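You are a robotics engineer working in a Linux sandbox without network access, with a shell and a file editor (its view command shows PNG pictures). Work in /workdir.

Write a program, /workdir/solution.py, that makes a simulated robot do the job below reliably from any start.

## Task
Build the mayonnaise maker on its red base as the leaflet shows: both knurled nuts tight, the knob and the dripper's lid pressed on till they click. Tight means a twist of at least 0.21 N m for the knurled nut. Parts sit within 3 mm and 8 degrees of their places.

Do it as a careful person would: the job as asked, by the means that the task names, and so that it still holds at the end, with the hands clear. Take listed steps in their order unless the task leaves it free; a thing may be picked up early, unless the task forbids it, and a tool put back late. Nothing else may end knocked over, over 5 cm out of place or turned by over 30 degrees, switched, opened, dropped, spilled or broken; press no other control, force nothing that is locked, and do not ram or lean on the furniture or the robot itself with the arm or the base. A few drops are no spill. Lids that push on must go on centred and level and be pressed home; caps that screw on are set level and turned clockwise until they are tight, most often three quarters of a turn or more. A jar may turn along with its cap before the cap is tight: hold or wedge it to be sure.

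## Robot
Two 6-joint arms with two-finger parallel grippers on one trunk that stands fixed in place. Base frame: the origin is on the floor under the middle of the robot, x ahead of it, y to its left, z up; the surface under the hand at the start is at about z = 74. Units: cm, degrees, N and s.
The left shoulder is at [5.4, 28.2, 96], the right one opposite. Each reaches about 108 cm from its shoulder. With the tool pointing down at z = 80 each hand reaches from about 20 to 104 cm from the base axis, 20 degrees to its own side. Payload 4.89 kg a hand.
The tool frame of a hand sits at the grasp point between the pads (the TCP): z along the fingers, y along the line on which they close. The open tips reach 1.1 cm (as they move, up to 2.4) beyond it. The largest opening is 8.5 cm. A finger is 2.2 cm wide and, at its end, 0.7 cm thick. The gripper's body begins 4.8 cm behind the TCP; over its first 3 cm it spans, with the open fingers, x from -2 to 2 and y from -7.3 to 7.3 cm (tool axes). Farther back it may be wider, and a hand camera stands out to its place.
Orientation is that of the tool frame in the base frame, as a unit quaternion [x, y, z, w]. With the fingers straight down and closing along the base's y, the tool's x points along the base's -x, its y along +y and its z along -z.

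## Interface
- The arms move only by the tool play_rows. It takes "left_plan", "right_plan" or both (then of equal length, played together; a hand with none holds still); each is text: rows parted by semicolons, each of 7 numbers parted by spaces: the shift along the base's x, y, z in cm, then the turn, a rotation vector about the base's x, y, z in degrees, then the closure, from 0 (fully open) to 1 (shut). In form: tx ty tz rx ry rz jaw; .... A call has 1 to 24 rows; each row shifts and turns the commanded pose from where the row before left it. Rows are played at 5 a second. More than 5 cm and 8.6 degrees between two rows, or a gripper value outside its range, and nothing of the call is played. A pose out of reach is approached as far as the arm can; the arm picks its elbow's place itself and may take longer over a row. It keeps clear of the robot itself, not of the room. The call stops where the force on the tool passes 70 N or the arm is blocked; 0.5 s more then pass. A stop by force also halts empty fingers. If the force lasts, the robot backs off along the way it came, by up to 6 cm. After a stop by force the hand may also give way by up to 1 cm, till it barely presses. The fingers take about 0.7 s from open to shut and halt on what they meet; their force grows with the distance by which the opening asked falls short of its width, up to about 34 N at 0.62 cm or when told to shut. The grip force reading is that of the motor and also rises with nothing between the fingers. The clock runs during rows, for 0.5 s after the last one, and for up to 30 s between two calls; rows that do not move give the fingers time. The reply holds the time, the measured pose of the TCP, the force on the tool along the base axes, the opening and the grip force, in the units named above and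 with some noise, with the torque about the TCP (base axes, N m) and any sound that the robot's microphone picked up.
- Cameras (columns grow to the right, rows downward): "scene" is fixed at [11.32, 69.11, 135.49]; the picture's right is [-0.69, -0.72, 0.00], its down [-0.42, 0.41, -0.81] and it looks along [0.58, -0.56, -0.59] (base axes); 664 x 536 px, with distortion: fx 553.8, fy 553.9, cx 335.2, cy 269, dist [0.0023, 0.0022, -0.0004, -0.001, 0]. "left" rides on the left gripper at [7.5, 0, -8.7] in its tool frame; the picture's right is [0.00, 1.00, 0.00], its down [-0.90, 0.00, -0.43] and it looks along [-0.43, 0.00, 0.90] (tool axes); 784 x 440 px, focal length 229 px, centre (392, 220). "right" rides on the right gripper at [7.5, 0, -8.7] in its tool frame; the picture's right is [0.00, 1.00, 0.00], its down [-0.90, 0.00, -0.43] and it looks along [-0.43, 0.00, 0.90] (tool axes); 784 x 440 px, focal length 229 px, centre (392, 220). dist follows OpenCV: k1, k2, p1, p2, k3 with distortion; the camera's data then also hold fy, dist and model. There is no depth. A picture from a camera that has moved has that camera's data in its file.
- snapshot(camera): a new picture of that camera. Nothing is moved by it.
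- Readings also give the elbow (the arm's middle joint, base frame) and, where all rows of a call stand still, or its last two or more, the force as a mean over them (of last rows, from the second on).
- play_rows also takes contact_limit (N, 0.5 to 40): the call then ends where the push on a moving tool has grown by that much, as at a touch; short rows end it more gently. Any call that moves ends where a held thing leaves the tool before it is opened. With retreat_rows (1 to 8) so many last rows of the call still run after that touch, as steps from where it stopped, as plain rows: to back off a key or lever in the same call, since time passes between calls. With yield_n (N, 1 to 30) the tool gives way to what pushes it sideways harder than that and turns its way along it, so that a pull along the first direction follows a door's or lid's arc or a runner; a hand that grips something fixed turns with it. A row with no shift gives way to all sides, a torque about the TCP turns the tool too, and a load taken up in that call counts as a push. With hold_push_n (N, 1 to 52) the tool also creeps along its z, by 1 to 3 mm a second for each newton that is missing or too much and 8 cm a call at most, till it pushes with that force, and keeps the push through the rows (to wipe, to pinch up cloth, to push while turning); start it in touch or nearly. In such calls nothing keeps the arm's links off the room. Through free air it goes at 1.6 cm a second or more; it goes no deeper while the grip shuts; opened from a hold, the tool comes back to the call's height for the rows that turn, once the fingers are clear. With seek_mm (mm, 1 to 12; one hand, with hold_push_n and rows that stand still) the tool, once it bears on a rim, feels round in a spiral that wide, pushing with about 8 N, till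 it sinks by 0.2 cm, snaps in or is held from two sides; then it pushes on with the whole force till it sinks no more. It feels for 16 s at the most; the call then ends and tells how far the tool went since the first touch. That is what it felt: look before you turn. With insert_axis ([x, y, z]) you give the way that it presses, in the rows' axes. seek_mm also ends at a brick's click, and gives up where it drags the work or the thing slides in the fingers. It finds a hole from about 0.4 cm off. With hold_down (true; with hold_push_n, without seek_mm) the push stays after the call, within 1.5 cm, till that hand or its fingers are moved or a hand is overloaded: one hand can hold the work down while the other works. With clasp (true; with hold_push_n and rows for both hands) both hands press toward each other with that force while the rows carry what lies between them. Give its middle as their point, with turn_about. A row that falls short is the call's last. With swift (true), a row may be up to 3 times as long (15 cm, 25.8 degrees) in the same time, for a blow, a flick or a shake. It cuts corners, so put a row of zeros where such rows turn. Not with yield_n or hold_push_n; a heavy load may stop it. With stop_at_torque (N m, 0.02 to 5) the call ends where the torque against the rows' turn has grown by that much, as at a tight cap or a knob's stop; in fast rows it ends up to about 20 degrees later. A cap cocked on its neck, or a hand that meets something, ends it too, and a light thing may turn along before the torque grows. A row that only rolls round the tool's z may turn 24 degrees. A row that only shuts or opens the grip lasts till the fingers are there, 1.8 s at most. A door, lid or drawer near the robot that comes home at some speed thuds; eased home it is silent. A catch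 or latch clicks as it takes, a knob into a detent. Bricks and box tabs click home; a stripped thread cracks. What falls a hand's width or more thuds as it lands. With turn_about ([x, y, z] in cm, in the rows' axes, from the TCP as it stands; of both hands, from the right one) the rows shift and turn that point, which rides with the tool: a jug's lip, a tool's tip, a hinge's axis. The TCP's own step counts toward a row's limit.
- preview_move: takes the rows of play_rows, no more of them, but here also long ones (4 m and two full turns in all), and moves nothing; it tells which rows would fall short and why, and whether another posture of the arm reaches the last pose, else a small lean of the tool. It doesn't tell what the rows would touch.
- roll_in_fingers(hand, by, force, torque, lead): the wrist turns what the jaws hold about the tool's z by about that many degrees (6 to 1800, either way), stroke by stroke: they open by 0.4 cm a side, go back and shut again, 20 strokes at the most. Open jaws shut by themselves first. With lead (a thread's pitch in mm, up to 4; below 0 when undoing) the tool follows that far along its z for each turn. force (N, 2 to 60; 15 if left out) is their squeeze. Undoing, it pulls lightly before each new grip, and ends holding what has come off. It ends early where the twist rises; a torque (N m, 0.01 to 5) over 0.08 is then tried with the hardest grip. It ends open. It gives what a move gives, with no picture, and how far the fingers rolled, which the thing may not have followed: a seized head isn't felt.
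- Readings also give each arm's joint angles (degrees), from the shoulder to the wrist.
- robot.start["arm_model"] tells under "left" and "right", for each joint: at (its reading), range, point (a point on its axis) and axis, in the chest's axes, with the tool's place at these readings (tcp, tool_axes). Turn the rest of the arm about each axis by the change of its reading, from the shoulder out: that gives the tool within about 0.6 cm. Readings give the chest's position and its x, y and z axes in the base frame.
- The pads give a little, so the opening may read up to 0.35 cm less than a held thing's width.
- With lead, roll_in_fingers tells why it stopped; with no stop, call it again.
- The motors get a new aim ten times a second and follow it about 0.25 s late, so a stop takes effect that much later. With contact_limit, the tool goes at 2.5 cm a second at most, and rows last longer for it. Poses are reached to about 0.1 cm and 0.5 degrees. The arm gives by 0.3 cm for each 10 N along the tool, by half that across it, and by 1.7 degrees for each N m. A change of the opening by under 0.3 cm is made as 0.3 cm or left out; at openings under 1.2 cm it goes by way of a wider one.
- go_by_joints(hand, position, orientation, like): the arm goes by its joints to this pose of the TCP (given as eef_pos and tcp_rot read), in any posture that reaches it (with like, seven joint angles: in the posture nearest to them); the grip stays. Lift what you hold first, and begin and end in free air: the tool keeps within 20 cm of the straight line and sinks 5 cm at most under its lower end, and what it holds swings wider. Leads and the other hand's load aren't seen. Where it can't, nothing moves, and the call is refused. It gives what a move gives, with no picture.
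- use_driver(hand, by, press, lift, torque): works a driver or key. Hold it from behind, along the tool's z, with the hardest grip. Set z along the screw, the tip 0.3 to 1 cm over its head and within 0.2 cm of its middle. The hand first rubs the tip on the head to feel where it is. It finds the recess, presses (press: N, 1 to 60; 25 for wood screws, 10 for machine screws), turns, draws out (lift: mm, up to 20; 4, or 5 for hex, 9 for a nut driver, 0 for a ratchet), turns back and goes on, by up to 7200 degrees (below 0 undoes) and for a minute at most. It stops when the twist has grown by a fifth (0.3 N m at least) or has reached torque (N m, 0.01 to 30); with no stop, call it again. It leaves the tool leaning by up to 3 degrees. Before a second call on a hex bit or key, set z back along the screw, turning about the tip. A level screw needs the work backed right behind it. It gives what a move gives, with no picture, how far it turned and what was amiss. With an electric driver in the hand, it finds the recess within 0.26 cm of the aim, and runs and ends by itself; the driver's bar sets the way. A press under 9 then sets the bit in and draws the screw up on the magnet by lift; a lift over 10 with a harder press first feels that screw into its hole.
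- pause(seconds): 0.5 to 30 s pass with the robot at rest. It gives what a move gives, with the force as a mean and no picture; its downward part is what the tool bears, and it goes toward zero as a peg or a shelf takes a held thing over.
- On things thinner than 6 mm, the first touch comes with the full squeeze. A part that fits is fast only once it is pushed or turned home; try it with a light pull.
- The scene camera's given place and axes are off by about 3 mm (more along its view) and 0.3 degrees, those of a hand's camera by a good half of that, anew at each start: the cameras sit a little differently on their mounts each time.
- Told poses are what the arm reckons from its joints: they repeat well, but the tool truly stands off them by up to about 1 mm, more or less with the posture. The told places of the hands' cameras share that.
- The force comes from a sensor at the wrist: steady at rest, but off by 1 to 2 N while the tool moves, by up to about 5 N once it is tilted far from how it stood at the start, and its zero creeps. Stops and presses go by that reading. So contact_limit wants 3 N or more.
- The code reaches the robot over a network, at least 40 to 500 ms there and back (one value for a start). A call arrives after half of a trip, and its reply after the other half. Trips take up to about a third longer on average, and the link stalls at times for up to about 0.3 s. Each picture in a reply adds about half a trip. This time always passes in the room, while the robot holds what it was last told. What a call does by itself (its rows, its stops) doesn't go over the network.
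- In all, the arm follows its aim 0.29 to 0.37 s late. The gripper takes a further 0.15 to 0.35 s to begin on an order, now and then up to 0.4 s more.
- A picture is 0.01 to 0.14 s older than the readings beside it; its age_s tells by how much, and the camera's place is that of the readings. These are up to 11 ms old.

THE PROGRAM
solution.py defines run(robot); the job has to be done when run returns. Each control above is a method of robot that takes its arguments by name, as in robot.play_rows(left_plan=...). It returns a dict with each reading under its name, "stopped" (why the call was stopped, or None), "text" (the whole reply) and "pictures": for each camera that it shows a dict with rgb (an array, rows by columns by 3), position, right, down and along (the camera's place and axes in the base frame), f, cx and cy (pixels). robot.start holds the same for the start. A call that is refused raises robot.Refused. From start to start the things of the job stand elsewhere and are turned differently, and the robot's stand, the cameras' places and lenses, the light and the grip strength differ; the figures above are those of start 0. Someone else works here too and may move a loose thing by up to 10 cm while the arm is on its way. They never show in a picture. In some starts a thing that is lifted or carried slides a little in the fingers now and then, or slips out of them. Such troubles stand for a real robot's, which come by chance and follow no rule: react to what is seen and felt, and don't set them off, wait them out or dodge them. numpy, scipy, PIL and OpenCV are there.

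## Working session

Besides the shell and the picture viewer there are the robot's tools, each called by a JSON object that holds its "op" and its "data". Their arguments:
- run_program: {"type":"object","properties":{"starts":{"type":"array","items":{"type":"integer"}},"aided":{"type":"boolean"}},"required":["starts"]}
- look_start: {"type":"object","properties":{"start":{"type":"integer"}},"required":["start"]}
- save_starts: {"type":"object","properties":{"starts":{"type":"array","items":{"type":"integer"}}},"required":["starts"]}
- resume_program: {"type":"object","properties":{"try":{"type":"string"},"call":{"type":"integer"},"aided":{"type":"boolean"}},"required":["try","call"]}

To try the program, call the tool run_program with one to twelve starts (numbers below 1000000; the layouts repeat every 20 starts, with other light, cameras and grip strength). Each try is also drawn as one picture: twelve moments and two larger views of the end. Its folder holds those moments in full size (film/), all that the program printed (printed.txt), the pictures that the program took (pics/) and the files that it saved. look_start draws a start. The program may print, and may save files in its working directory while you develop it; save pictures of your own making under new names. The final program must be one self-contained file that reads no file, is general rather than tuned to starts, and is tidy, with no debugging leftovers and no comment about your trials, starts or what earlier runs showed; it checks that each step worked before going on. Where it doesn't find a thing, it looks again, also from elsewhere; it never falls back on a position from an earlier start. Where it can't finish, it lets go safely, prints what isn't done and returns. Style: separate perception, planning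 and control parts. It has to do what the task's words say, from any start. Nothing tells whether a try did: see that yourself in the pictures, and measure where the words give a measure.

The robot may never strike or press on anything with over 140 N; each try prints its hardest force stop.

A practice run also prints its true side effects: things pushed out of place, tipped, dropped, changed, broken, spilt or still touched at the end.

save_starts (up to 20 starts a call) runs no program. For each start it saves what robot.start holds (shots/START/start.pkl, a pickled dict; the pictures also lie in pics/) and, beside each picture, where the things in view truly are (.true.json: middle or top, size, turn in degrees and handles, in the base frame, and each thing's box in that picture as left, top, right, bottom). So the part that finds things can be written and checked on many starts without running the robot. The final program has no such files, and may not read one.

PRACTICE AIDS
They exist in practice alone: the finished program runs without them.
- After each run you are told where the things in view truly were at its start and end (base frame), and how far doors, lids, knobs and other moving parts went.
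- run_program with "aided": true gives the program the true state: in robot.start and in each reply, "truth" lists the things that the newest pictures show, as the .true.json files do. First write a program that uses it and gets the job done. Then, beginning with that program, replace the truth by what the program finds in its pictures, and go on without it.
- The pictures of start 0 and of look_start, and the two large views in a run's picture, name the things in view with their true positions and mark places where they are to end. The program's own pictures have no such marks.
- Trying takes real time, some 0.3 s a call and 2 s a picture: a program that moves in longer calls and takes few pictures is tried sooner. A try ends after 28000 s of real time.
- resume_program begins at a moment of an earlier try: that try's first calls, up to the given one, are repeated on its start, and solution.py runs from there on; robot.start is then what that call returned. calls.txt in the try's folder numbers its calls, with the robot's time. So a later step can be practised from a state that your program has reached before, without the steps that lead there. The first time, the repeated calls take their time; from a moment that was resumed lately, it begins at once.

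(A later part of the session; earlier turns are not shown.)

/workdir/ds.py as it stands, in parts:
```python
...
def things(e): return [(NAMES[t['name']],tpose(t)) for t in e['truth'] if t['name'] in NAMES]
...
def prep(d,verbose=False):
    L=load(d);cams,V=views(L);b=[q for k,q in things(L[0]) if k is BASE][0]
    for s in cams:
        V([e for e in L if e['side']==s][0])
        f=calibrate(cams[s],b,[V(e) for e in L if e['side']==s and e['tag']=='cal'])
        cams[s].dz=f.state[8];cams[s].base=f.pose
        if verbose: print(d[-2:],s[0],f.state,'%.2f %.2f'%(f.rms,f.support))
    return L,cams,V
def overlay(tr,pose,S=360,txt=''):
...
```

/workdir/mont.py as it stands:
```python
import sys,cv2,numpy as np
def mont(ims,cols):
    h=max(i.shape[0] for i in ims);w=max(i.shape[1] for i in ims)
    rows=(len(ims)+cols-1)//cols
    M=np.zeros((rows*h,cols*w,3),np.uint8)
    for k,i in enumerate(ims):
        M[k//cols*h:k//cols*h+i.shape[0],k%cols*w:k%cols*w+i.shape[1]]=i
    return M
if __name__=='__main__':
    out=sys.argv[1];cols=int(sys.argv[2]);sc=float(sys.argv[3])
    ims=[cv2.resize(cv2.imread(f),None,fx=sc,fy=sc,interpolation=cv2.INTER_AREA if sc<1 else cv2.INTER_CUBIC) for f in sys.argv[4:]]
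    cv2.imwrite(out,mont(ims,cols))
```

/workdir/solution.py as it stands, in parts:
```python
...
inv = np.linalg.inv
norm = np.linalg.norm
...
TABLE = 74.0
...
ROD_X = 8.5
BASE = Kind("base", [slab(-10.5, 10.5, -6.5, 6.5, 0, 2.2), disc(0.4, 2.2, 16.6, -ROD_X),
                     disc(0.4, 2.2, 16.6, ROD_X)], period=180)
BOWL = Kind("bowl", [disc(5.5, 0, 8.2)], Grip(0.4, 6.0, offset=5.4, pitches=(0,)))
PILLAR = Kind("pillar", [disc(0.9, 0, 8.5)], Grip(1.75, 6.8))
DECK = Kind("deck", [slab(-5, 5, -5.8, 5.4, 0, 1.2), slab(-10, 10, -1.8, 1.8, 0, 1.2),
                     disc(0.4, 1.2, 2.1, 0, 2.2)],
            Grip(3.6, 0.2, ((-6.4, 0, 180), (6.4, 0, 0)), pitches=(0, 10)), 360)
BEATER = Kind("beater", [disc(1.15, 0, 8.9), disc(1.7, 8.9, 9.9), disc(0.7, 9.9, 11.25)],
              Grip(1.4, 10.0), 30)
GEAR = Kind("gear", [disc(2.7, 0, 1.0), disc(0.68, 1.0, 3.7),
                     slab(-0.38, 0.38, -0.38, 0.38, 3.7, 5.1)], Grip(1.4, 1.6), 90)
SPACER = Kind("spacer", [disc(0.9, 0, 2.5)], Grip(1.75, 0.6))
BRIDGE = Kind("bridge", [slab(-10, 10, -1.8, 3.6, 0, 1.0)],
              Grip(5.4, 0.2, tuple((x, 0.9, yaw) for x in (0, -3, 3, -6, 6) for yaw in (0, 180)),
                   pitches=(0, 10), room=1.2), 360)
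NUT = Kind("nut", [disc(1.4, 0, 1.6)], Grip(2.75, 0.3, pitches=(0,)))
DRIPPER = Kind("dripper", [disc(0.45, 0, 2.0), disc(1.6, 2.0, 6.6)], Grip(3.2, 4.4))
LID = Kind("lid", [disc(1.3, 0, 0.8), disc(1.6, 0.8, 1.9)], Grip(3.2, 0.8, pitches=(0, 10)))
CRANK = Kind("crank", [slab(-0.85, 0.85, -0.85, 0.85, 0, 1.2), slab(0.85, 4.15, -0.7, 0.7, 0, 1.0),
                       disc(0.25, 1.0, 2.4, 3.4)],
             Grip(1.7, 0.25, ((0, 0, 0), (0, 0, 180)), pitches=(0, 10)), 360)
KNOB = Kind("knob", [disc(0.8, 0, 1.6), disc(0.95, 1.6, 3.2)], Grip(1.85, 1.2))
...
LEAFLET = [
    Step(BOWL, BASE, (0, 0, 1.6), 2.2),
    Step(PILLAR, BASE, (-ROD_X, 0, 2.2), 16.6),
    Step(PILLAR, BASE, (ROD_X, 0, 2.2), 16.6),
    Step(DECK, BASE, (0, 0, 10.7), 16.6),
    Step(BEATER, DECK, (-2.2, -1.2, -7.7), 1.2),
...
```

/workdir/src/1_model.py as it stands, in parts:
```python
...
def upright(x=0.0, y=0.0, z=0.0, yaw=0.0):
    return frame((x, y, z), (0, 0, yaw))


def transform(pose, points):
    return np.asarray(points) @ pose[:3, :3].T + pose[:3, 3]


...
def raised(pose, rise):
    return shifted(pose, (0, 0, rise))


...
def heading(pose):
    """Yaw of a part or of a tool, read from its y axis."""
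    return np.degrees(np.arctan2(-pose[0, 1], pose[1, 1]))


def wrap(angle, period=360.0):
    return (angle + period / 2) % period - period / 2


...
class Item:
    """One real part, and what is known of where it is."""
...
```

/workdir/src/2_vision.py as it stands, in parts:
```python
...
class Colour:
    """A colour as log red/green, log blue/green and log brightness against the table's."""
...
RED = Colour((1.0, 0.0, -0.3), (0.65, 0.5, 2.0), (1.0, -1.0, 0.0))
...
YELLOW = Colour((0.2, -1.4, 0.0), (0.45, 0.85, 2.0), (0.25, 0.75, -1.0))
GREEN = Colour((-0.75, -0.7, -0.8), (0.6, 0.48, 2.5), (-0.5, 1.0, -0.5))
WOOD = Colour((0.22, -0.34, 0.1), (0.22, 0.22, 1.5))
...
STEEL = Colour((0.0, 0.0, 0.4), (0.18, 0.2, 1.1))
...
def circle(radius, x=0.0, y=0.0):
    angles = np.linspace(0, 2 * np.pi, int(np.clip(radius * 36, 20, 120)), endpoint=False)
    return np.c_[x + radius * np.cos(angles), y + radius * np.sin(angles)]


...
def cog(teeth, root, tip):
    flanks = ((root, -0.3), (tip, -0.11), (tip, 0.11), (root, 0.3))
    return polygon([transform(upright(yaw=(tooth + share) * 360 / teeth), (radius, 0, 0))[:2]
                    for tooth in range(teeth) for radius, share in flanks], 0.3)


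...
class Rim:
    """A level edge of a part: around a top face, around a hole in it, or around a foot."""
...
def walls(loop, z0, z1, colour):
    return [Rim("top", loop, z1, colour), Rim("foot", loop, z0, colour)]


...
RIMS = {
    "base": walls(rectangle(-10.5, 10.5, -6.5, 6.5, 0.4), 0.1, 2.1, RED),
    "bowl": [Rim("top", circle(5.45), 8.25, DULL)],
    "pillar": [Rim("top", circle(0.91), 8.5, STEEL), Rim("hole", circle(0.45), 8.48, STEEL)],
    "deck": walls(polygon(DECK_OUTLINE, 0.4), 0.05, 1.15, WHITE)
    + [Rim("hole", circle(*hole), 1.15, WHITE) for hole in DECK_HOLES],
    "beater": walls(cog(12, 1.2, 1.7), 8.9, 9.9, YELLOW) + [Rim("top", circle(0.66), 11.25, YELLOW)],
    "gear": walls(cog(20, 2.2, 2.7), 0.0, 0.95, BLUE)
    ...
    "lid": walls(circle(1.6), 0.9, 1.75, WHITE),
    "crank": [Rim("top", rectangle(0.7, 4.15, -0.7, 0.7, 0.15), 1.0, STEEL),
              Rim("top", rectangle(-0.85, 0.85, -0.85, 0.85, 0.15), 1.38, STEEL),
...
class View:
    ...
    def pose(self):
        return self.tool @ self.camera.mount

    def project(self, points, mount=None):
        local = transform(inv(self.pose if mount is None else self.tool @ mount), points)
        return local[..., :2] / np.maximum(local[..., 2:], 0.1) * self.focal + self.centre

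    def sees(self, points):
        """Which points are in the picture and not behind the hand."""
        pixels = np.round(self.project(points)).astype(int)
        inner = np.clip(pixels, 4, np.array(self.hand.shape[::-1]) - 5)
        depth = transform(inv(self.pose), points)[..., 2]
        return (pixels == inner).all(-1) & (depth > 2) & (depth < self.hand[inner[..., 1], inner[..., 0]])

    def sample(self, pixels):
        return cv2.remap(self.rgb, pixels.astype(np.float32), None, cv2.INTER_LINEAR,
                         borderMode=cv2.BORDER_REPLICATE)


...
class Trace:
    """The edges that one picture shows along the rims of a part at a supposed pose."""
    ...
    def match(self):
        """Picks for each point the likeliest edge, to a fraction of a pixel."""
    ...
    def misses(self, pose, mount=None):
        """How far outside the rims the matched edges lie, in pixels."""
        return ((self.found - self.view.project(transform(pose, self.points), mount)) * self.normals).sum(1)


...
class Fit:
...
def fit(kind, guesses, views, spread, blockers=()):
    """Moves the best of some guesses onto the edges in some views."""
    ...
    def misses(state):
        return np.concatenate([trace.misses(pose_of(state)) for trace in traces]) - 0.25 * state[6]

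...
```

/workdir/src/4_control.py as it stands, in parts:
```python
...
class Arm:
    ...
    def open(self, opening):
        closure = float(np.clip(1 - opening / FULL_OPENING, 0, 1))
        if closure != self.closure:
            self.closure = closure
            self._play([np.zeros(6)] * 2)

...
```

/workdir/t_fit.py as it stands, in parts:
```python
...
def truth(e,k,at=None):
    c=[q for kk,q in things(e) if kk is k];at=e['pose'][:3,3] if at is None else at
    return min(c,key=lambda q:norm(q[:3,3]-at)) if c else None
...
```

View /workdir/v/a.png

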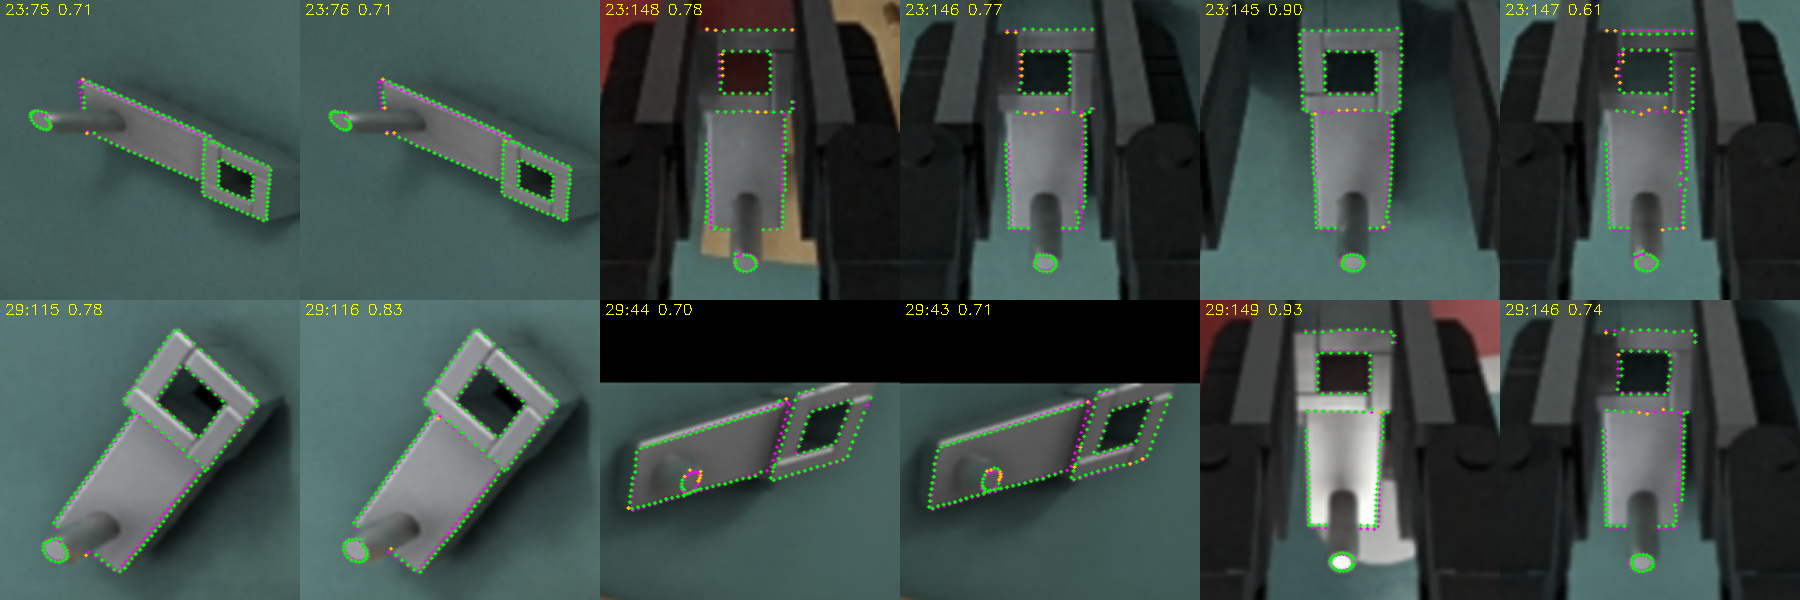

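```bash
cd /workdir && sed -i 's/rectangle(0.7, 4.15, -0.7, 0.7, 0.15), 1.0/rectangle(0.7, 4.17, -0.74, 0.74, 0.15), 0.95/' src/2_vision.py && cat >> src/2_vision.py <<'E'


# ======================================================================================
# Perception: searching the table
# ======================================================================================

CELL = 0.2
WORKPLACE = ((25.0, 98.0), (-45.0, 58.0))


def template(kind, yaw):
    """Weights that reward a part's colour on its top face, and punish it around it and in its holes."""
    rims = [rim for rim in RIMS[kind.name] if rim.role != "foot" and abs(rim.z - RIMS[kind.name][0].z) < 0.5]
    half = int((max(norm(rim.loop, axis=1).max() for rim in rims) + 1.2) / CELL)
    faces = {"top": np.zeros((2 * half + 1,) * 2, np.uint8), "hole": np.zeros((2 * half + 1,) * 2, np.uint8)}
    for rim in rims:
        corners = transform(upright(yaw=yaw), rim.points)[:, 1::-1] / CELL + half
        cv2.fillPoly(faces[rim.role], [np.round(corners * 16).astype(np.int32)], 1, shift=4)
    top, holes = faces["top"], cv2.erode(faces["hole"], np.ones((2, 2)))
    inside = top > faces["hole"]
    away = cv2.distanceTransform(1 - top, cv2.DIST_L2, 3) * CELL
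    around = (away > 0.25) & (away < 1.0)
    return (inside / inside.sum() - 0.8 * around / around.sum() - 0.4 * holes / max(holes.sum(), 1)).astype(np.float32)


def search(kind, views, foot):
    """Likely poses of a kind of part that stands at a height, the best first."""
    face = RIMS[kind.name][0]
    xs, ys = (np.arange(*span, CELL) for span in WORKPLACE)
    grid = np.dstack([*np.meshgrid(xs, ys, indexing="ij"), np.full((len(xs), len(ys)), foot + face.z)])
    total, weights = np.zeros(grid.shape[:2]), np.full(grid.shape[:2], 1e-3)
    for view in views:
        rays = view.pose[:3, 3] - grid
        weight = view.sees(grid) * (rays[..., 2] / norm(rays, axis=-1)) ** 6
        total += weight * face.colour.likeness(view.sample(view.project(grid)))
        weights += weight
    likeness = (total / weights).astype(np.float32)
    yaws = np.arange(0, kind.period, 4) if kind.period > 90 else np.zeros(1)
    scores = np.array([cv2.filter2D(likeness, -1, template(kind, yaw)) for yaw in yaws])
    best = scores.max(0)
    peaks = np.argwhere((best >= cv2.dilate(best, np.ones((11, 11)))) & (best > 0.2))
    peaks = sorted(peaks, key=lambda peak: -best[tuple(peak)])[:8]
    return [(best[i, j], upright(xs[i], ys[j], foot, yaws[scores[:, i, j].argmax()])) for i, j in peaks]
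E
cat > t_search.py <<'E'
from t_fit import *
REST={'pillar':1.2,'spacer':1.2,'nut':1.2,'beater':1.1,'dripper':8.0}
S=collections.defaultdict(list)
for d in sorted(glob.glob('runs/013_*')):
    L,cams,V=prep(d);E=[e for e in L if e['tag']=='survey'];vs=[V(e) for e in E];T=[]
    for e in L[:19]:
        for k,q in things(e):
            if not any(kk is k and norm(q[:3,3]-qq[:3,3])<1 for kk,qq in T): T.append((k,q))
    T+=[(NUT,q@upright(8)) for k,q in T if k is NUT][:1]
    t=time.time()
    for k in [BASE,BOWL,PILLAR,DECK,BEATER,GEAR,SPACER,BRIDGE,NUT,DRIPPER,LID,CRANK,KNOB]:
        C=search(k,vs,TABLE+REST.get(k.name,0));good=[];bad=[0];badf=[0]
        for s,p in C:
            er=min((np.r_[norm(p[:2,3]-q[:2,3]),abs(wrap(heading(p)-heading(q),k.period)) if k.period>90 else 0] for kk,q in T if kk is k),key=lambda e:e[0])
            best=sorted(vs,key=lambda v:norm(v.pose[:2,3]-p[:2,3])+100*(not v.sees(p[None,:3,3])[0]))[:2]
            f=fit(k,[p@upright(yaw=y) for y in (np.arange(0,18 if k is GEAR else 30,6) if k in(GEAR,BEATER) else (0,))],best,(.2,.2,.05,.01,.01,2 if k.period else .01))
            if er[0]<.8 and er[1]<10: good.append((s,er[0],er[1],f.support))
            else: bad.append(s);badf.append(f.support)
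        n=2 if k in(PILLAR,SPACER,NUT,BEATER) else 1
        if len(good)<n: print(d[-2:],k.name,'MISSING',[(round(float(s),2),p[:2,3],round(heading(p))) for s,p in C[:3]],[(q[:2,3],heading(q)) for kk,q in T if kk is k])
        S[k.name]+=[(*g,max(bad),max(badf)) for g in good]
print(time.time()-t)
for k,v in S.items(): v=np.array(v);print('%-8s'%k,len(v),'score',v[:,0].min().round(2),np.median(v[:,0]).round(2),'err',v[:,1:3].max(0),'support',v[:,3].min().round(2),np.median(v[:,3]).round(2),'false score',v[:,4].max().round(2),'false support',v[:,5].max().round(2))
E
python3 t_search.py
```

```text
13.700976371765137
base     12 score 0.88 0.9 err [0.28 2.  ] support 0.86 0.9 false score 0.58 false support 0.53
bowl     12 score 0.74 0.77 err [0.2 0. ] support 0.89 0.97 false score 0.42 false support 0.56
pillar   24 score 0.55 0.63 err [0.32 0.  ] support 0.82 0.94 false score 0.49 false support 0.49
deck     12 score 0.84 0.89 err [0.33 2.  ] support 0.85 0.89 false score 0.34 false support 0.32
beater   24 score 0.59 0.72 err [0.32 0.  ] support 0.46 0.63 false score 0.0 false support 0.0
gear     12 score 0.73 0.77 err [0.22 0.  ] support 0.44 0.66 false score 0.0 false support 0.0
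spacer   24 score 0.59 0.66 err [0.45 0.  ] support 0.69 0.82 false score 0.77 false support 0.89
bridge   12 score 0.57 0.61 err [0.23 2.  ] support 0.92 0.97 false score 0.55 false support 0.79
nut      24 score 0.55 0.6 err [0.28 0.  ] support 0.9 0.92 false score 0.42 false support 0.56
dripper  12 score 0.59 0.64 err [0.5 0. ] support 0.67 0.82 false score 0.65 false support 0.21
lid      12 score 0.87 0.91 err [0.22 0.  ] support 0.71 0.9 false score 0.71 false support 0.56
crank    12 score 0.63 0.66 err [0.27 5.  ] support 0.78 0.86 false score 0.63 false support 0.51
knob     12 score 0.58 0.65 err [0.41 0.  ] support 0.62 0.89 false score 0.79 false support 0.72
```

```bash
cd /workdir && cat > t_hand.py <<'E'
from t_fit import *
H=collections.defaultdict(list);T=collections.defaultdict(list)
def gyaws(k): return np.arange(0,k.period,6) if k in(GEAR,BEATER) else (0,)
for d in sorted(glob.glob('runs/013_*')):
    L,cams,V=prep(d)
    for i,e in enumerate(L):
        if e['tag']!='gripped': continue
        st=LEAFLET[e['step']];k=st.kind;E=L[i-3:i];q=truth(E[-1],k)
        if q is None or truth(E[0],k) is None or norm(truth(E[0],k,q[:3,3])-q)>.2: continue
        f0=fit(k,[q],[V(x) for x in E],(.1,.1,.15,.01,.01,1 if k.period else .01))
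        v=V(e);f=fit(k,[f0.pose],[v],(.1,.1,.02,.05,.05,1.5 if k.period else .01));hold=inv(v.tool)@f.pose
        H[k.name,'grip'].append(np.r_[(inv(v.tool)@f.pose-inv(v.tool)@f0.pose)[:3,3],f.support])
        th=inv(v.tool)@truth(e,k);HV=[]
        for x in L[i+1:i+4]:
            if x['tag'] not in('lifted','target','over'): break
            v=V(x);p=v.tool@hold;tq=truth(x,k,p[:3,3])
            g=fit(k,[raised(p,-s) for s in(0,.5,1,1.5,2)],[v],(.03,.03,.2,.1,.1,.5 if k.period else .01));dd=g.pose[:3,3]-p[:3,3]
            td=tq[:3,3]-(v.tool@th)[:3,3] if tq is not None else np.zeros(3)
            if abs(dd[2]-td[2])>.2 or abs(td[2])>.2 or g.support<.45: print(d[-2:],i,k.name,x['tag'],dd,'true',td,'%.2f'%g.support)
            else: H[k.name,'carry'].append(np.r_[dd,g.support])
            if x['tag']!='lifted': HV.append(v);held=Item(k,g.pose)
            if x['tag']=='over':
                hq=truth(x,st.host)
                if hq is None: continue
                others=[Item(kk,qq) for kk,qq in things(x) if norm(qq[:2,3]-cams[e['side']].base[:2,3])<11 and kk is not k and kk is not st.host]
                h=fit(st.host,[hq],HV[:1],(.1,.1,.1,.05,.05,1.5 if st.host.period else .01),others+[Item(k,HV[0].tool@hold)])
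                seat=lambda P:transform(P,st.seat)
                T[k.name].append(np.r_[seat(h.pose)-seat(hq),seat(h.pose)[:2]-seat(cams[e['side']].base)[:2] if st.host is BASE else (0,0),h.support,len(h.traces[0].points)])
for k,v in H.items(): v=np.array(v);print('%-8s %-5s'%k,len(v),'mean',v.mean(0),'max',abs(v[:,:3]).max(0),'min support %.2f'%v[:,3].min())
for k,v in T.items(): v=np.array(v);print('host for %-8s'%k,len(v),'mean',v.mean(0),'sd',v.std(0)[:5],'min',v[:,5:].min(0))
E
python3 t_hand.py
```

```text
21 24 bowl lifted [-0.01 -0.01 -0.35] true [ 0.01 -0.08 -0.37] 0.84
21 24 bowl target [ 0.01  0.   -0.36] true [-0.02  0.02 -0.38] 0.86
21 24 bowl over [ 0.01  0.01 -0.36] true [-0.1   0.03 -0.39] 0.82
21 33 pillar lifted [ 0.01  0.01 -1.08] true [ 0.06  0.   -1.04] 0.71
21 33 pillar target [-0.01  0.02 -1.03] true [ 0.08  0.01 -1.04] 0.76
21 33 pillar over [-0.01  0.02 -1.03] true [-0.04  0.05 -1.03] 0.74
22 60 beater lifted [-0.    0.   -0.77] true [-0.03  0.02  0.02] 0.21
22 60 beater target [ 0.   -0.01 -0.92] true [ 0.02  0.02 -0.01] 0.28
22 60 beater over [ 0.01 -0.02 -0.02] true [ 0.05  0.01 -0.  ] 0.22
22 69 beater lifted [-0.    0.01 -0.06] true [-0.02  0.02  0.  ] 0.30
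22 69 beater target [ 0.01 -0.01 -1.33] true [0.02 0.04 0.07] 0.15
22 69 beater over [ 0.01 -0.01 -1.23] true [-0.02  0.01  0.02] 0.19
23 58 beater lifted [ 0.01  0.   -0.06] true [-0.01  0.01  0.01] 0.32
23 58 beater target [-0.    0.01 -1.  ] true [-0.02 -0.05  0.02] 0.12
23 58 beater over [ 0.01 -0.01 -0.07] true [-0.01 -0.07  0.03] 0.21
23 67 beater lifted [-0.   -0.   -0.09] true [ 0.05  0.06 -0.1 ] 0.38
23 67 beater target [-0.01  0.01 -0.81] true [-0.07 -0.01 -0.06] 0.04
23 67 beater over [ 0.    0.01 -0.1 ] true [-0.04  0.   -0.13] 0.39
23 76 gear lifted [-0.02 -0.02 -0.28] true [ 0.03  0.   -0.33] 0.63
23 76 gear target [-0.01  0.   -0.32] true [ 0.    0.09 -0.28] 0.57
23 76 gear over [-0.02 -0.01 -0.31] true [ 0.03  0.   -0.28] 0.59
25 60 beater target [ 0.02  0.   -1.74] true [ 0.03 -0.04  0.05] 0.41
25 60 beater over [ 0.    0.01 -0.08] true [ 0.03 -0.01  0.04] 0.28
25 69 beater target [-0.   -0.01 -1.81] true [ 0.06 -0.03  0.08] 0.26
25 69 beater over [ 0.01 -0.01 -1.66] true [ 0.04 -0.03 -0.01] 0.29
29 62 beater target [ 0.01 -0.01 -0.13] true [ 0.06 -0.11  0.05] 0.31
29 62 beater over [ 0.01 -0.   -0.13] true [ 0.14 -0.05  0.06] 0.35
29 71 beater lifted [ 0.01 -0.01 -0.17] true [-0.05  0.    0.1 ] 0.50
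29 71 beater target [ 0.02  0.01 -0.21] true [0.05 0.04 0.04] 0.35
29 71 beater over [ 0.02  0.01 -0.23] true [0.03 0.06 0.08] 0.46
32 70 beater lifted [ 0.01 -0.01 -0.78] true [-0.    0.02  0.02] 0.19
32 70 beater target [ 0.01 -0.01 -0.95] true [ 0.01 -0.03 -0.21] 0.11
32 70 beater over [ 0.02 -0.01 -0.94] true [-0.03  0.05 -0.29] 0.15
32 79 beater target [ 0.    0.01 -1.33] true [-0.01 -0.05  0.07] 0.08
32 79 beater over [-0.   -0.01 -1.77] true [-0.04  0.03 -0.  ] 0.31
bowl     grip  12 mean [-0.   -0.05 -0.    0.87] max [0.11 0.09 0.01] min support 0.80
pillar   grip  23 mean [-0.08 -0.01  0.03  0.8 ] max [0.19 0.13 0.06] min support 0.64
pillar   carry 63 mean [ 0.01  0.   -0.01  0.73] max [0.02 0.01 0.25] min support 0.48
deck     grip  8 mean [-0.01  0.02 -0.01  0.92] max [0.05 0.05 0.02] min support 0.82
deck     carry 21 mean [-0.   -0.    0.01  0.85] max [0.01 0.01 0.02] min support 0.79
bowl     carry 33 mean [ 0.01  0.   -0.04  0.84] max [0.03 0.02 0.12] min support 0.72
beater   grip  10 mean [-0.03 -0.    0.    0.46] max [0.07 0.1  0.01] min support 0.22
gear     grip  5 mean [-0.    0.02 -0.    0.72] max [0.03 0.05 0.02] min support 0.61
gear     carry 12 mean [-0.    0.    0.01  0.67] max [0.02 0.03 0.06] min support 0.49
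spacer   grip  10 mean [-0.01  0.01  0.    0.89] max [0.05 0.12 0.  ] min support 0.78
spacer   carry 30 mean [ 0.    0.   -0.01  0.94] max [0.01 0.02 0.03] min support 0.79
bridge   grip  2 mean [ 0.02 -0.06  0.    0.93] max [0.03 0.13 0.01] min support 0.92
bridge   carry 6 mean [-0.    0.01 -0.02  0.87] max [0.   0.01 0.05] min support 0.82
nut      grip  2 mean [-0.01 -0.02 -0.    0.81] max [0.01 0.03 0.  ] min support 0.78
nut      carry 6 mean [-0.   -0.01  0.01  0.8 ] max [0.01 0.02 0.03] min support 0.73
dripper  grip  2 mean [-0.01  0.02  0.    0.6 ] max [0.01 0.02 0.01] min support 0.58
dripper  carry 6 mean [ 0.01 -0.01 -0.05  0.61] max [0.02 0.01 0.09] min support 0.48
lid      grip  2 mean [-0.   -0.05 -0.    0.72] max [0.01 0.09 0.  ] min support 0.69
lid      carry 6 mean [-0.01 -0.    0.01  0.71] max [0.02 0.01 0.04] min support 0.59
crank    grip  2 mean [-0.02 -0.   -0.01  0.83] max [0.03 0.07 0.01] min support 0.83
crank    carry 5 mean [-0.    0.    0.01  0.79] max [0.01 0.01 0.01] min support 0.73
knob     grip  1 mean [ 0.03 -0.06  0.01  0.96] max [0.03 0.06 0.01] min support 0.96
knob     carry 3 mean [0.02 0.   0.01 0.96] max [0.02 0.01 0.02] min support 0.96
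beater   carry 4 mean [ 0.   -0.01 -0.06  0.51] max [0.01 0.01 0.13] min support 0.48
host for bowl     12 mean [  0.    -0.02   0.04   0.01   0.     0.98 129.  ] sd [0.03 0.04 0.02 0.01 0.02] min [  0.98 128.  ]
host for pillar   22 mean [-0.02  0.01  0.05 -0.01  0.01  0.86 74.55] sd [0.08 0.06 0.05 0.03 0.04] min [ 0.74 41.  ]
host for deck     5 mean [0.03 0.   0.02 0.05 0.03 0.2  8.4 ] sd [0.04 0.02 0.02 0.03 0.06] min [0. 0.]
host for beater   10 mean [ -0.02   0.03   0.07   0.     0.     0.86 191.9 ] sd [0.04 0.06 0.03 0.   0.  ] min [  0.82 132.  ]
host for gear     5 mean [ -0.02   0.04   0.05   0.     0.     0.87 174.8 ] sd [0.03 0.03 0.04 0.   0.  ] min [  0.84 163.  ]
host for spacer   10 mean [-0.02  0.    0.05  0.    0.02  0.87 64.1 ] sd [0.05 0.03 0.01 0.04 0.07] min [ 0.76 49.  ]
host for bridge   2 mean [-0.04  0.    0.02 -0.    0.09  0.13 13.5 ] sd [0.01 0.   0.01 0.01 0.05] min [ 0.02 13.  ]
host for nut      2 mean [-0.06 -0.02  0.01 -0.    0.07  0.93 31.  ] sd [0.04 0.02 0.   0.05 0.07] min [ 0.93 30.  ]
host for dripper  2 mean [-0.06  0.08  0.14  0.    0.    0.88 89.5 ] sd [0.   0.06 0.02 0.   0.  ] min [ 0.83 84.  ]
host for lid      2 mean [-0.03 -0.02 -0.04  0.    0.    0.91 57.  ] sd [0.01 0.03 0.01 0.   0.  ] min [ 0.91 57.  ]
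host for crank    1 mean [-0.06 -0.   -0.    0.    0.    0.89 69.  ] sd [0. 0. 0. 0. 0.] min [ 0.89 69.  ]
host for knob     1 mean [ -0.06   0.1    0.07   0.     0.     0.79 150.  ] sd [0. 0. 0. 0. 0.] min [  0.79 150.  ]
```

```bash
cd /workdir && cat > t_dbg2.py <<'E'
from t_fit import *
from mont import mont
ims=[]
for a in sys.argv[1:]:
    d,i=a.split(':');i=int(i);L,cams,V=prep('runs/013_start'+d);e=L[i];k=LEAFLET[e['step']].kind;E=L[i-3:i];q=truth(E[-1],k)
    f=fit(k,[q],[V(x) for x in E],(.1,.1,.15,.01,.01,1 if k.period else .01));hold=inv(V(e).tool)@f.pose
    for x in L[i+1:i+4]:
        v=V(x);g=fit(k,[v.tool@hold],[v],(.03,.03,.03,.1,.1,.5));ims.append(overlay(g.traces[0],g.pose,300,a+' %.2f'%g.support))
cv2.imwrite('v/a.png',mont(ims,6))
E
rm -f v/a.png; python3 t_dbg2.py 22:60 23:67 25:69 29:71
```

```text
(no output)
```

View /workdir/v/a.png

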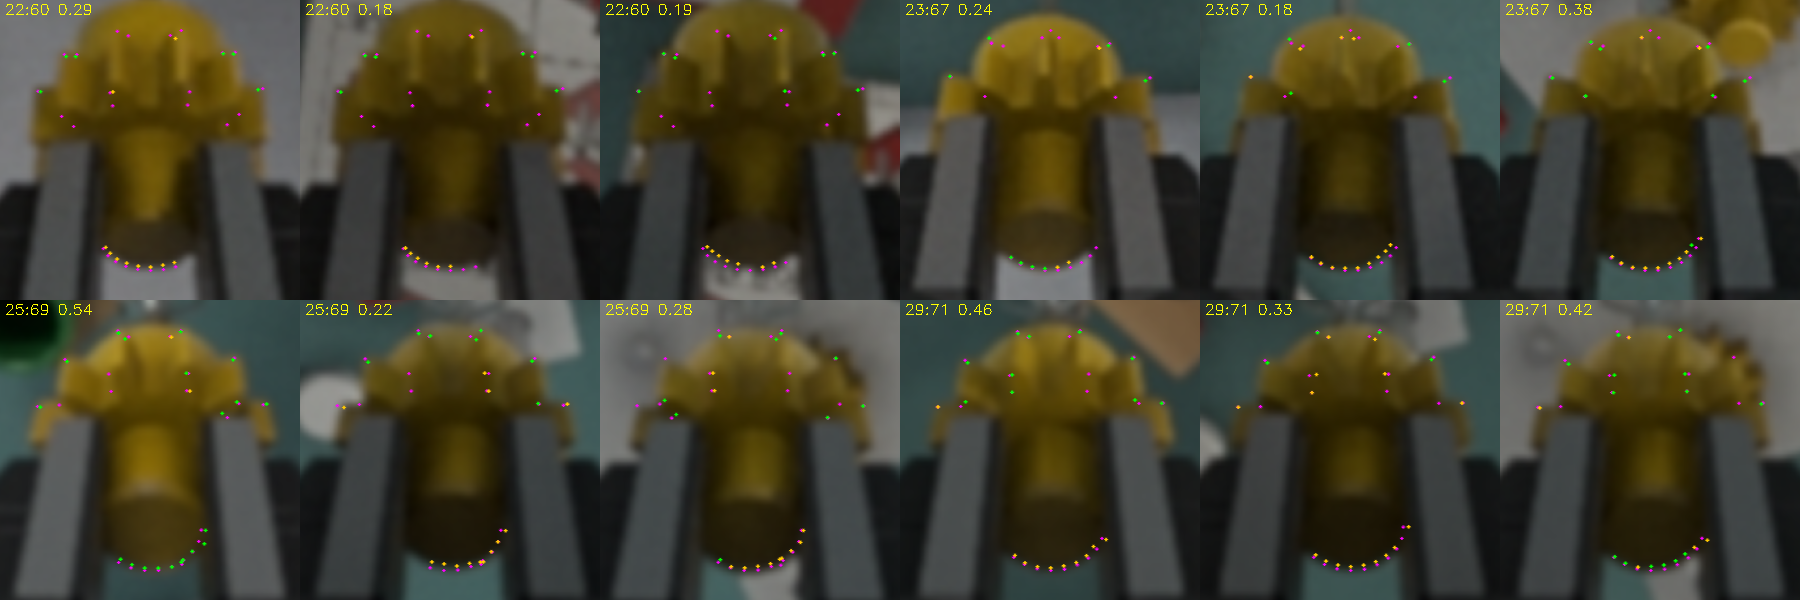

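```bash
cd /workdir && python3 - <<'E'
s=open('src/2_vision.py').read()
s=s.replace('''    "beater": walls(cog(12, 1.2, 1.7), 8.9, 9.9, YELLOW) + [Rim("top", circle(0.66), 11.25, YELLOW)],''','''    "beater": walls(cog(12, 1.2, 1.7), 8.95, 9.9, YELLOW)
    + [Rim("top", circle(0.67), 11.25, OCHRE), Rim("foot", circle(1.15), 6.9, YELLOW)],''')
s=s.replace('GREEN = Col','OCHRE = Colour((0.25, -1.0, -0.5), (0.5, 0.85, 2.5))\nGREEN = Col')
s=s.replace('''0.1, 2.1, RED),''','''0.1, 2.1, RED)
    + [Rim("top", circle(0.33, x), 16.6, STEEL) for x in (-ROD_X, ROD_X)],''')
open('src/2_vision.py','w').write(s)
E
cat > t_rod.py <<'E'
from t_fit import *
from mont import mont
ims=[];R=[]
for d in sorted(glob.glob('runs/013_*')):
    L,cams,V=prep(d)
    for i,e in enumerate(L):
        if e['tag']=='target' and e['kind'] in('pillar','spacer','nut','bridge'):
            v=V(e);b=cams[e['side']].base;st=LEAFLET[e['step']]
            tr=Trace(v,BASE,b,3).match();j=2 if st.seat[0]<=0 else 3;s=tr.rim==j
            if s.sum()<10: continue
            m=tr.misses(b)[s];A=np.c_[tr.normals[s],np.ones(s.sum())]*tr.weight[s,None];x=np.linalg.lstsq(A,m*tr.weight[s],rcond=None)[0]
            dep=transform(inv(v.pose),transform(b,tr.points[s][0]))[2]/228.7;R.append(np.r_[x*dep,tr.weight[s].mean()])
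            for a in('points','found','weight'): setattr(tr,a,getattr(tr,a)[s])
            if len(R)%3==0: ims.append(overlay(tr,b,200,f'{d[-2:]} {e["kind"]}'))
R=np.array(R);print(len(R),R.mean(0),R.std(0));cv2.imwrite('v/a.png',mont(ims[:12],6))
E
rm -f v/a.png; python3 t_rod.py; python3 t_hand.py | grep beater
```

```text
36 [ 0.01 -0.03  0.05  0.84] [0.04 0.04 0.02 0.09]
22 60 beater lifted [ 0.    0.02 -0.  ] true [-0.03  0.02  0.02] 0.28
22 60 beater target [0.   0.02 0.01] true [ 0.02  0.02 -0.01] 0.25
22 60 beater over [ 0. -0. -0.] true [ 0.05  0.01 -0.  ] 0.24
22 69 beater lifted [ 0.    0.01 -0.02] true [-0.02  0.02  0.  ] 0.33
22 69 beater target [ 0.01  0.01 -0.02] true [0.02 0.04 0.07] 0.29
22 69 beater over [-0.    0.   -0.03] true [-0.02  0.01  0.02] 0.25
23 58 beater lifted [ 0.01  0.   -0.01] true [-0.01  0.01  0.01] 0.32
23 58 beater target [ 0.01 -0.   -0.  ] true [-0.02 -0.05  0.02] 0.29
23 58 beater over [ 0.01 -0.   -0.02] true [-0.01 -0.07  0.03] 0.28
23 67 beater lifted [-0.   -0.   -0.04] true [ 0.05  0.06 -0.1 ] 0.32
23 67 beater target [-0.   -0.   -0.04] true [-0.07 -0.01 -0.06] 0.31
23 67 beater over [-0.    0.   -0.03] true [-0.04  0.   -0.13] 0.29
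25 60 beater target [ 0.01 -0.   -0.04] true [ 0.03 -0.04  0.05] 0.28
25 60 beater over [ 0.01  0.   -0.04] true [ 0.03 -0.01  0.04] 0.37
25 69 beater lifted [ 0.01 -0.   -0.05] true [-0.   -0.01  0.08] 0.36
25 69 beater target [-0.02  0.01 -0.04] true [ 0.06 -0.03  0.08] 0.28
25 69 beater over [-0.03  0.01 -0.04] true [ 0.04 -0.03 -0.01] 0.30
29 62 beater lifted [ 0.   -0.   -0.04] true [ 0.02 -0.04  0.04] 0.37
29 62 beater target [ 0.01 -0.   -0.02] true [ 0.06 -0.11  0.05] 0.34
29 62 beater over [-0.    0.01 -0.01] true [ 0.14 -0.05  0.06] 0.28
29 71 beater lifted [-0.01  0.01 -0.03] true [-0.05  0.    0.1 ] 0.40
29 71 beater target [-0.    0.01 -0.02] true [0.05 0.04 0.04] 0.32
29 71 beater over [-0.01  0.01 -0.02] true [0.03 0.06 0.08] 0.40
32 70 beater lifted [ 0.   -0.   -0.02] true [-0.    0.02  0.02] 0.32
32 70 beater target [0.01 0.01 0.46] true [ 0.01 -0.03 -0.21] 0.43
32 70 beater over [0.02 0.01 0.53] true [-0.03  0.05 -0.29] 0.41
32 79 beater lifted [-0.    0.   -0.03] true [0.03 0.02 0.06] 0.42
32 79 beater target [ 0.01  0.   -0.03] true [-0.01 -0.05  0.07] 0.32
32 79 beater over [-0.   -0.   -0.03] true [-0.04  0.03 -0.  ] 0.34
beater   grip  10 mean [ 0.   -0.02  0.    0.39] max [0.03 0.1  0.01] min support 0.30
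beater   carry 1 mean [ 0.   -0.01 -0.05  0.46] max [0.   0.01 0.05] min support 0.46
host for beater   10 mean [ -0.02   0.04   0.04   0.     0.     0.86 192.4 ] sd [0.04 0.06 0.03 0.   0.  ] min [  0.82 132.  ]
```

View /workdir/v/a.png

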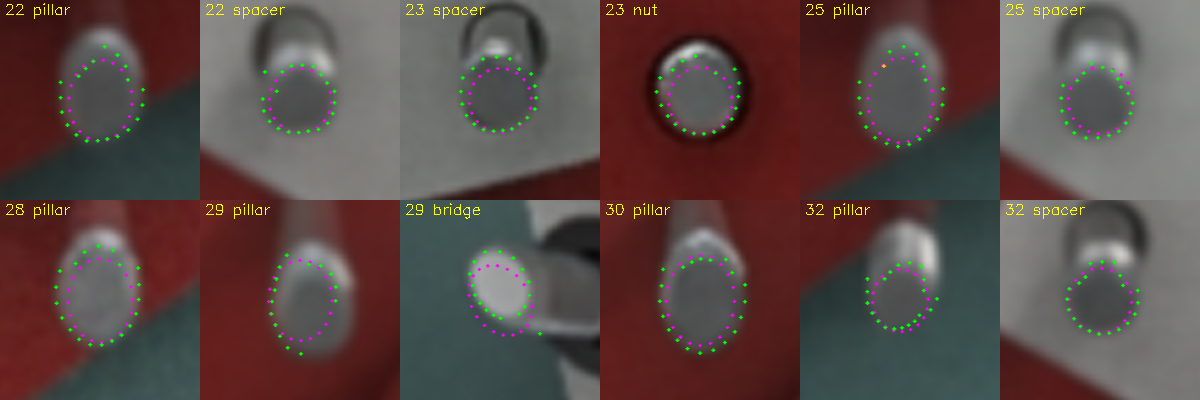

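```bash
cd /workdir && sed -i 's/circle(0.33, x), 16.6, STEEL/circle(0.38, x), 16.57, STEEL/' src/2_vision.py && for z in 7.5 7.6 7.7 7.8; do sed -i -E "s/Rim\(\"foot\", circle\(1.15\), [0-9.]+, YELLOW\)/Rim(\"foot\", circle(1.15), $z, YELLOW)/" src/2_vision.py; echo z $z; sed "s/if e\['tag'\]!='gripped': continue/if e['tag']!='gripped' or e['kind']!='beater': continue/; s/013_\*/013_start[23][2359]/" t_hand.py > t_tmp.py; python3 t_tmp.py | grep -E "^beater|32 70"; done
```

```text
z 7.5
32 70 beater target [ 0.02  0.03 -0.28] true [ 0.01 -0.03 -0.21] 0.56
32 70 beater over [ 0.02  0.   -0.08] true [-0.03  0.05 -0.29] 0.40
beater   grip  10 mean [-0.   -0.02  0.    0.45] max [0.03 0.09 0.01] min support 0.32
beater   carry 19 mean [ 0.01  0.01 -0.02  0.57] max [0.03 0.03 0.05] min support 0.45
z 7.6
32 70 beater target [ 0.02  0.02 -0.31] true [ 0.01 -0.03 -0.21] 0.59
32 70 beater over [ 0.03  0.01 -0.29] true [-0.03  0.05 -0.29] 0.59
beater   grip  10 mean [-0.   -0.02  0.    0.5 ] max [0.03 0.1  0.01] min support 0.33
beater   carry 28 mean [ 0.01  0.01 -0.02  0.62] max [0.04 0.03 0.07] min support 0.47
z 7.7
32 70 beater target [ 0.01  0.   -0.34] true [ 0.01 -0.03 -0.21] 0.53
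32 70 beater over [ 0.02  0.   -0.31] true [-0.03  0.05 -0.29] 0.53
beater   grip  10 mean [ 0.   -0.02  0.    0.51] max [0.02 0.11 0.01] min support 0.34
beater   carry 28 mean [ 0.    0.01 -0.03  0.61] max [0.03 0.03 0.08] min support 0.46
z 7.8
32 70 beater target [ 0.   -0.   -0.36] true [ 0.01 -0.03 -0.21] 0.51
32 70 beater over [ 0.01 -0.01 -0.34] true [-0.03  0.05 -0.29] 0.52
beater   grip  10 mean [ 0.   -0.02  0.    0.55] max [0.04 0.11 0.01] min support 0.35
beater   carry 28 mean [-0.    0.   -0.04  0.59] max [0.03 0.02 0.08] min support 0.46
```

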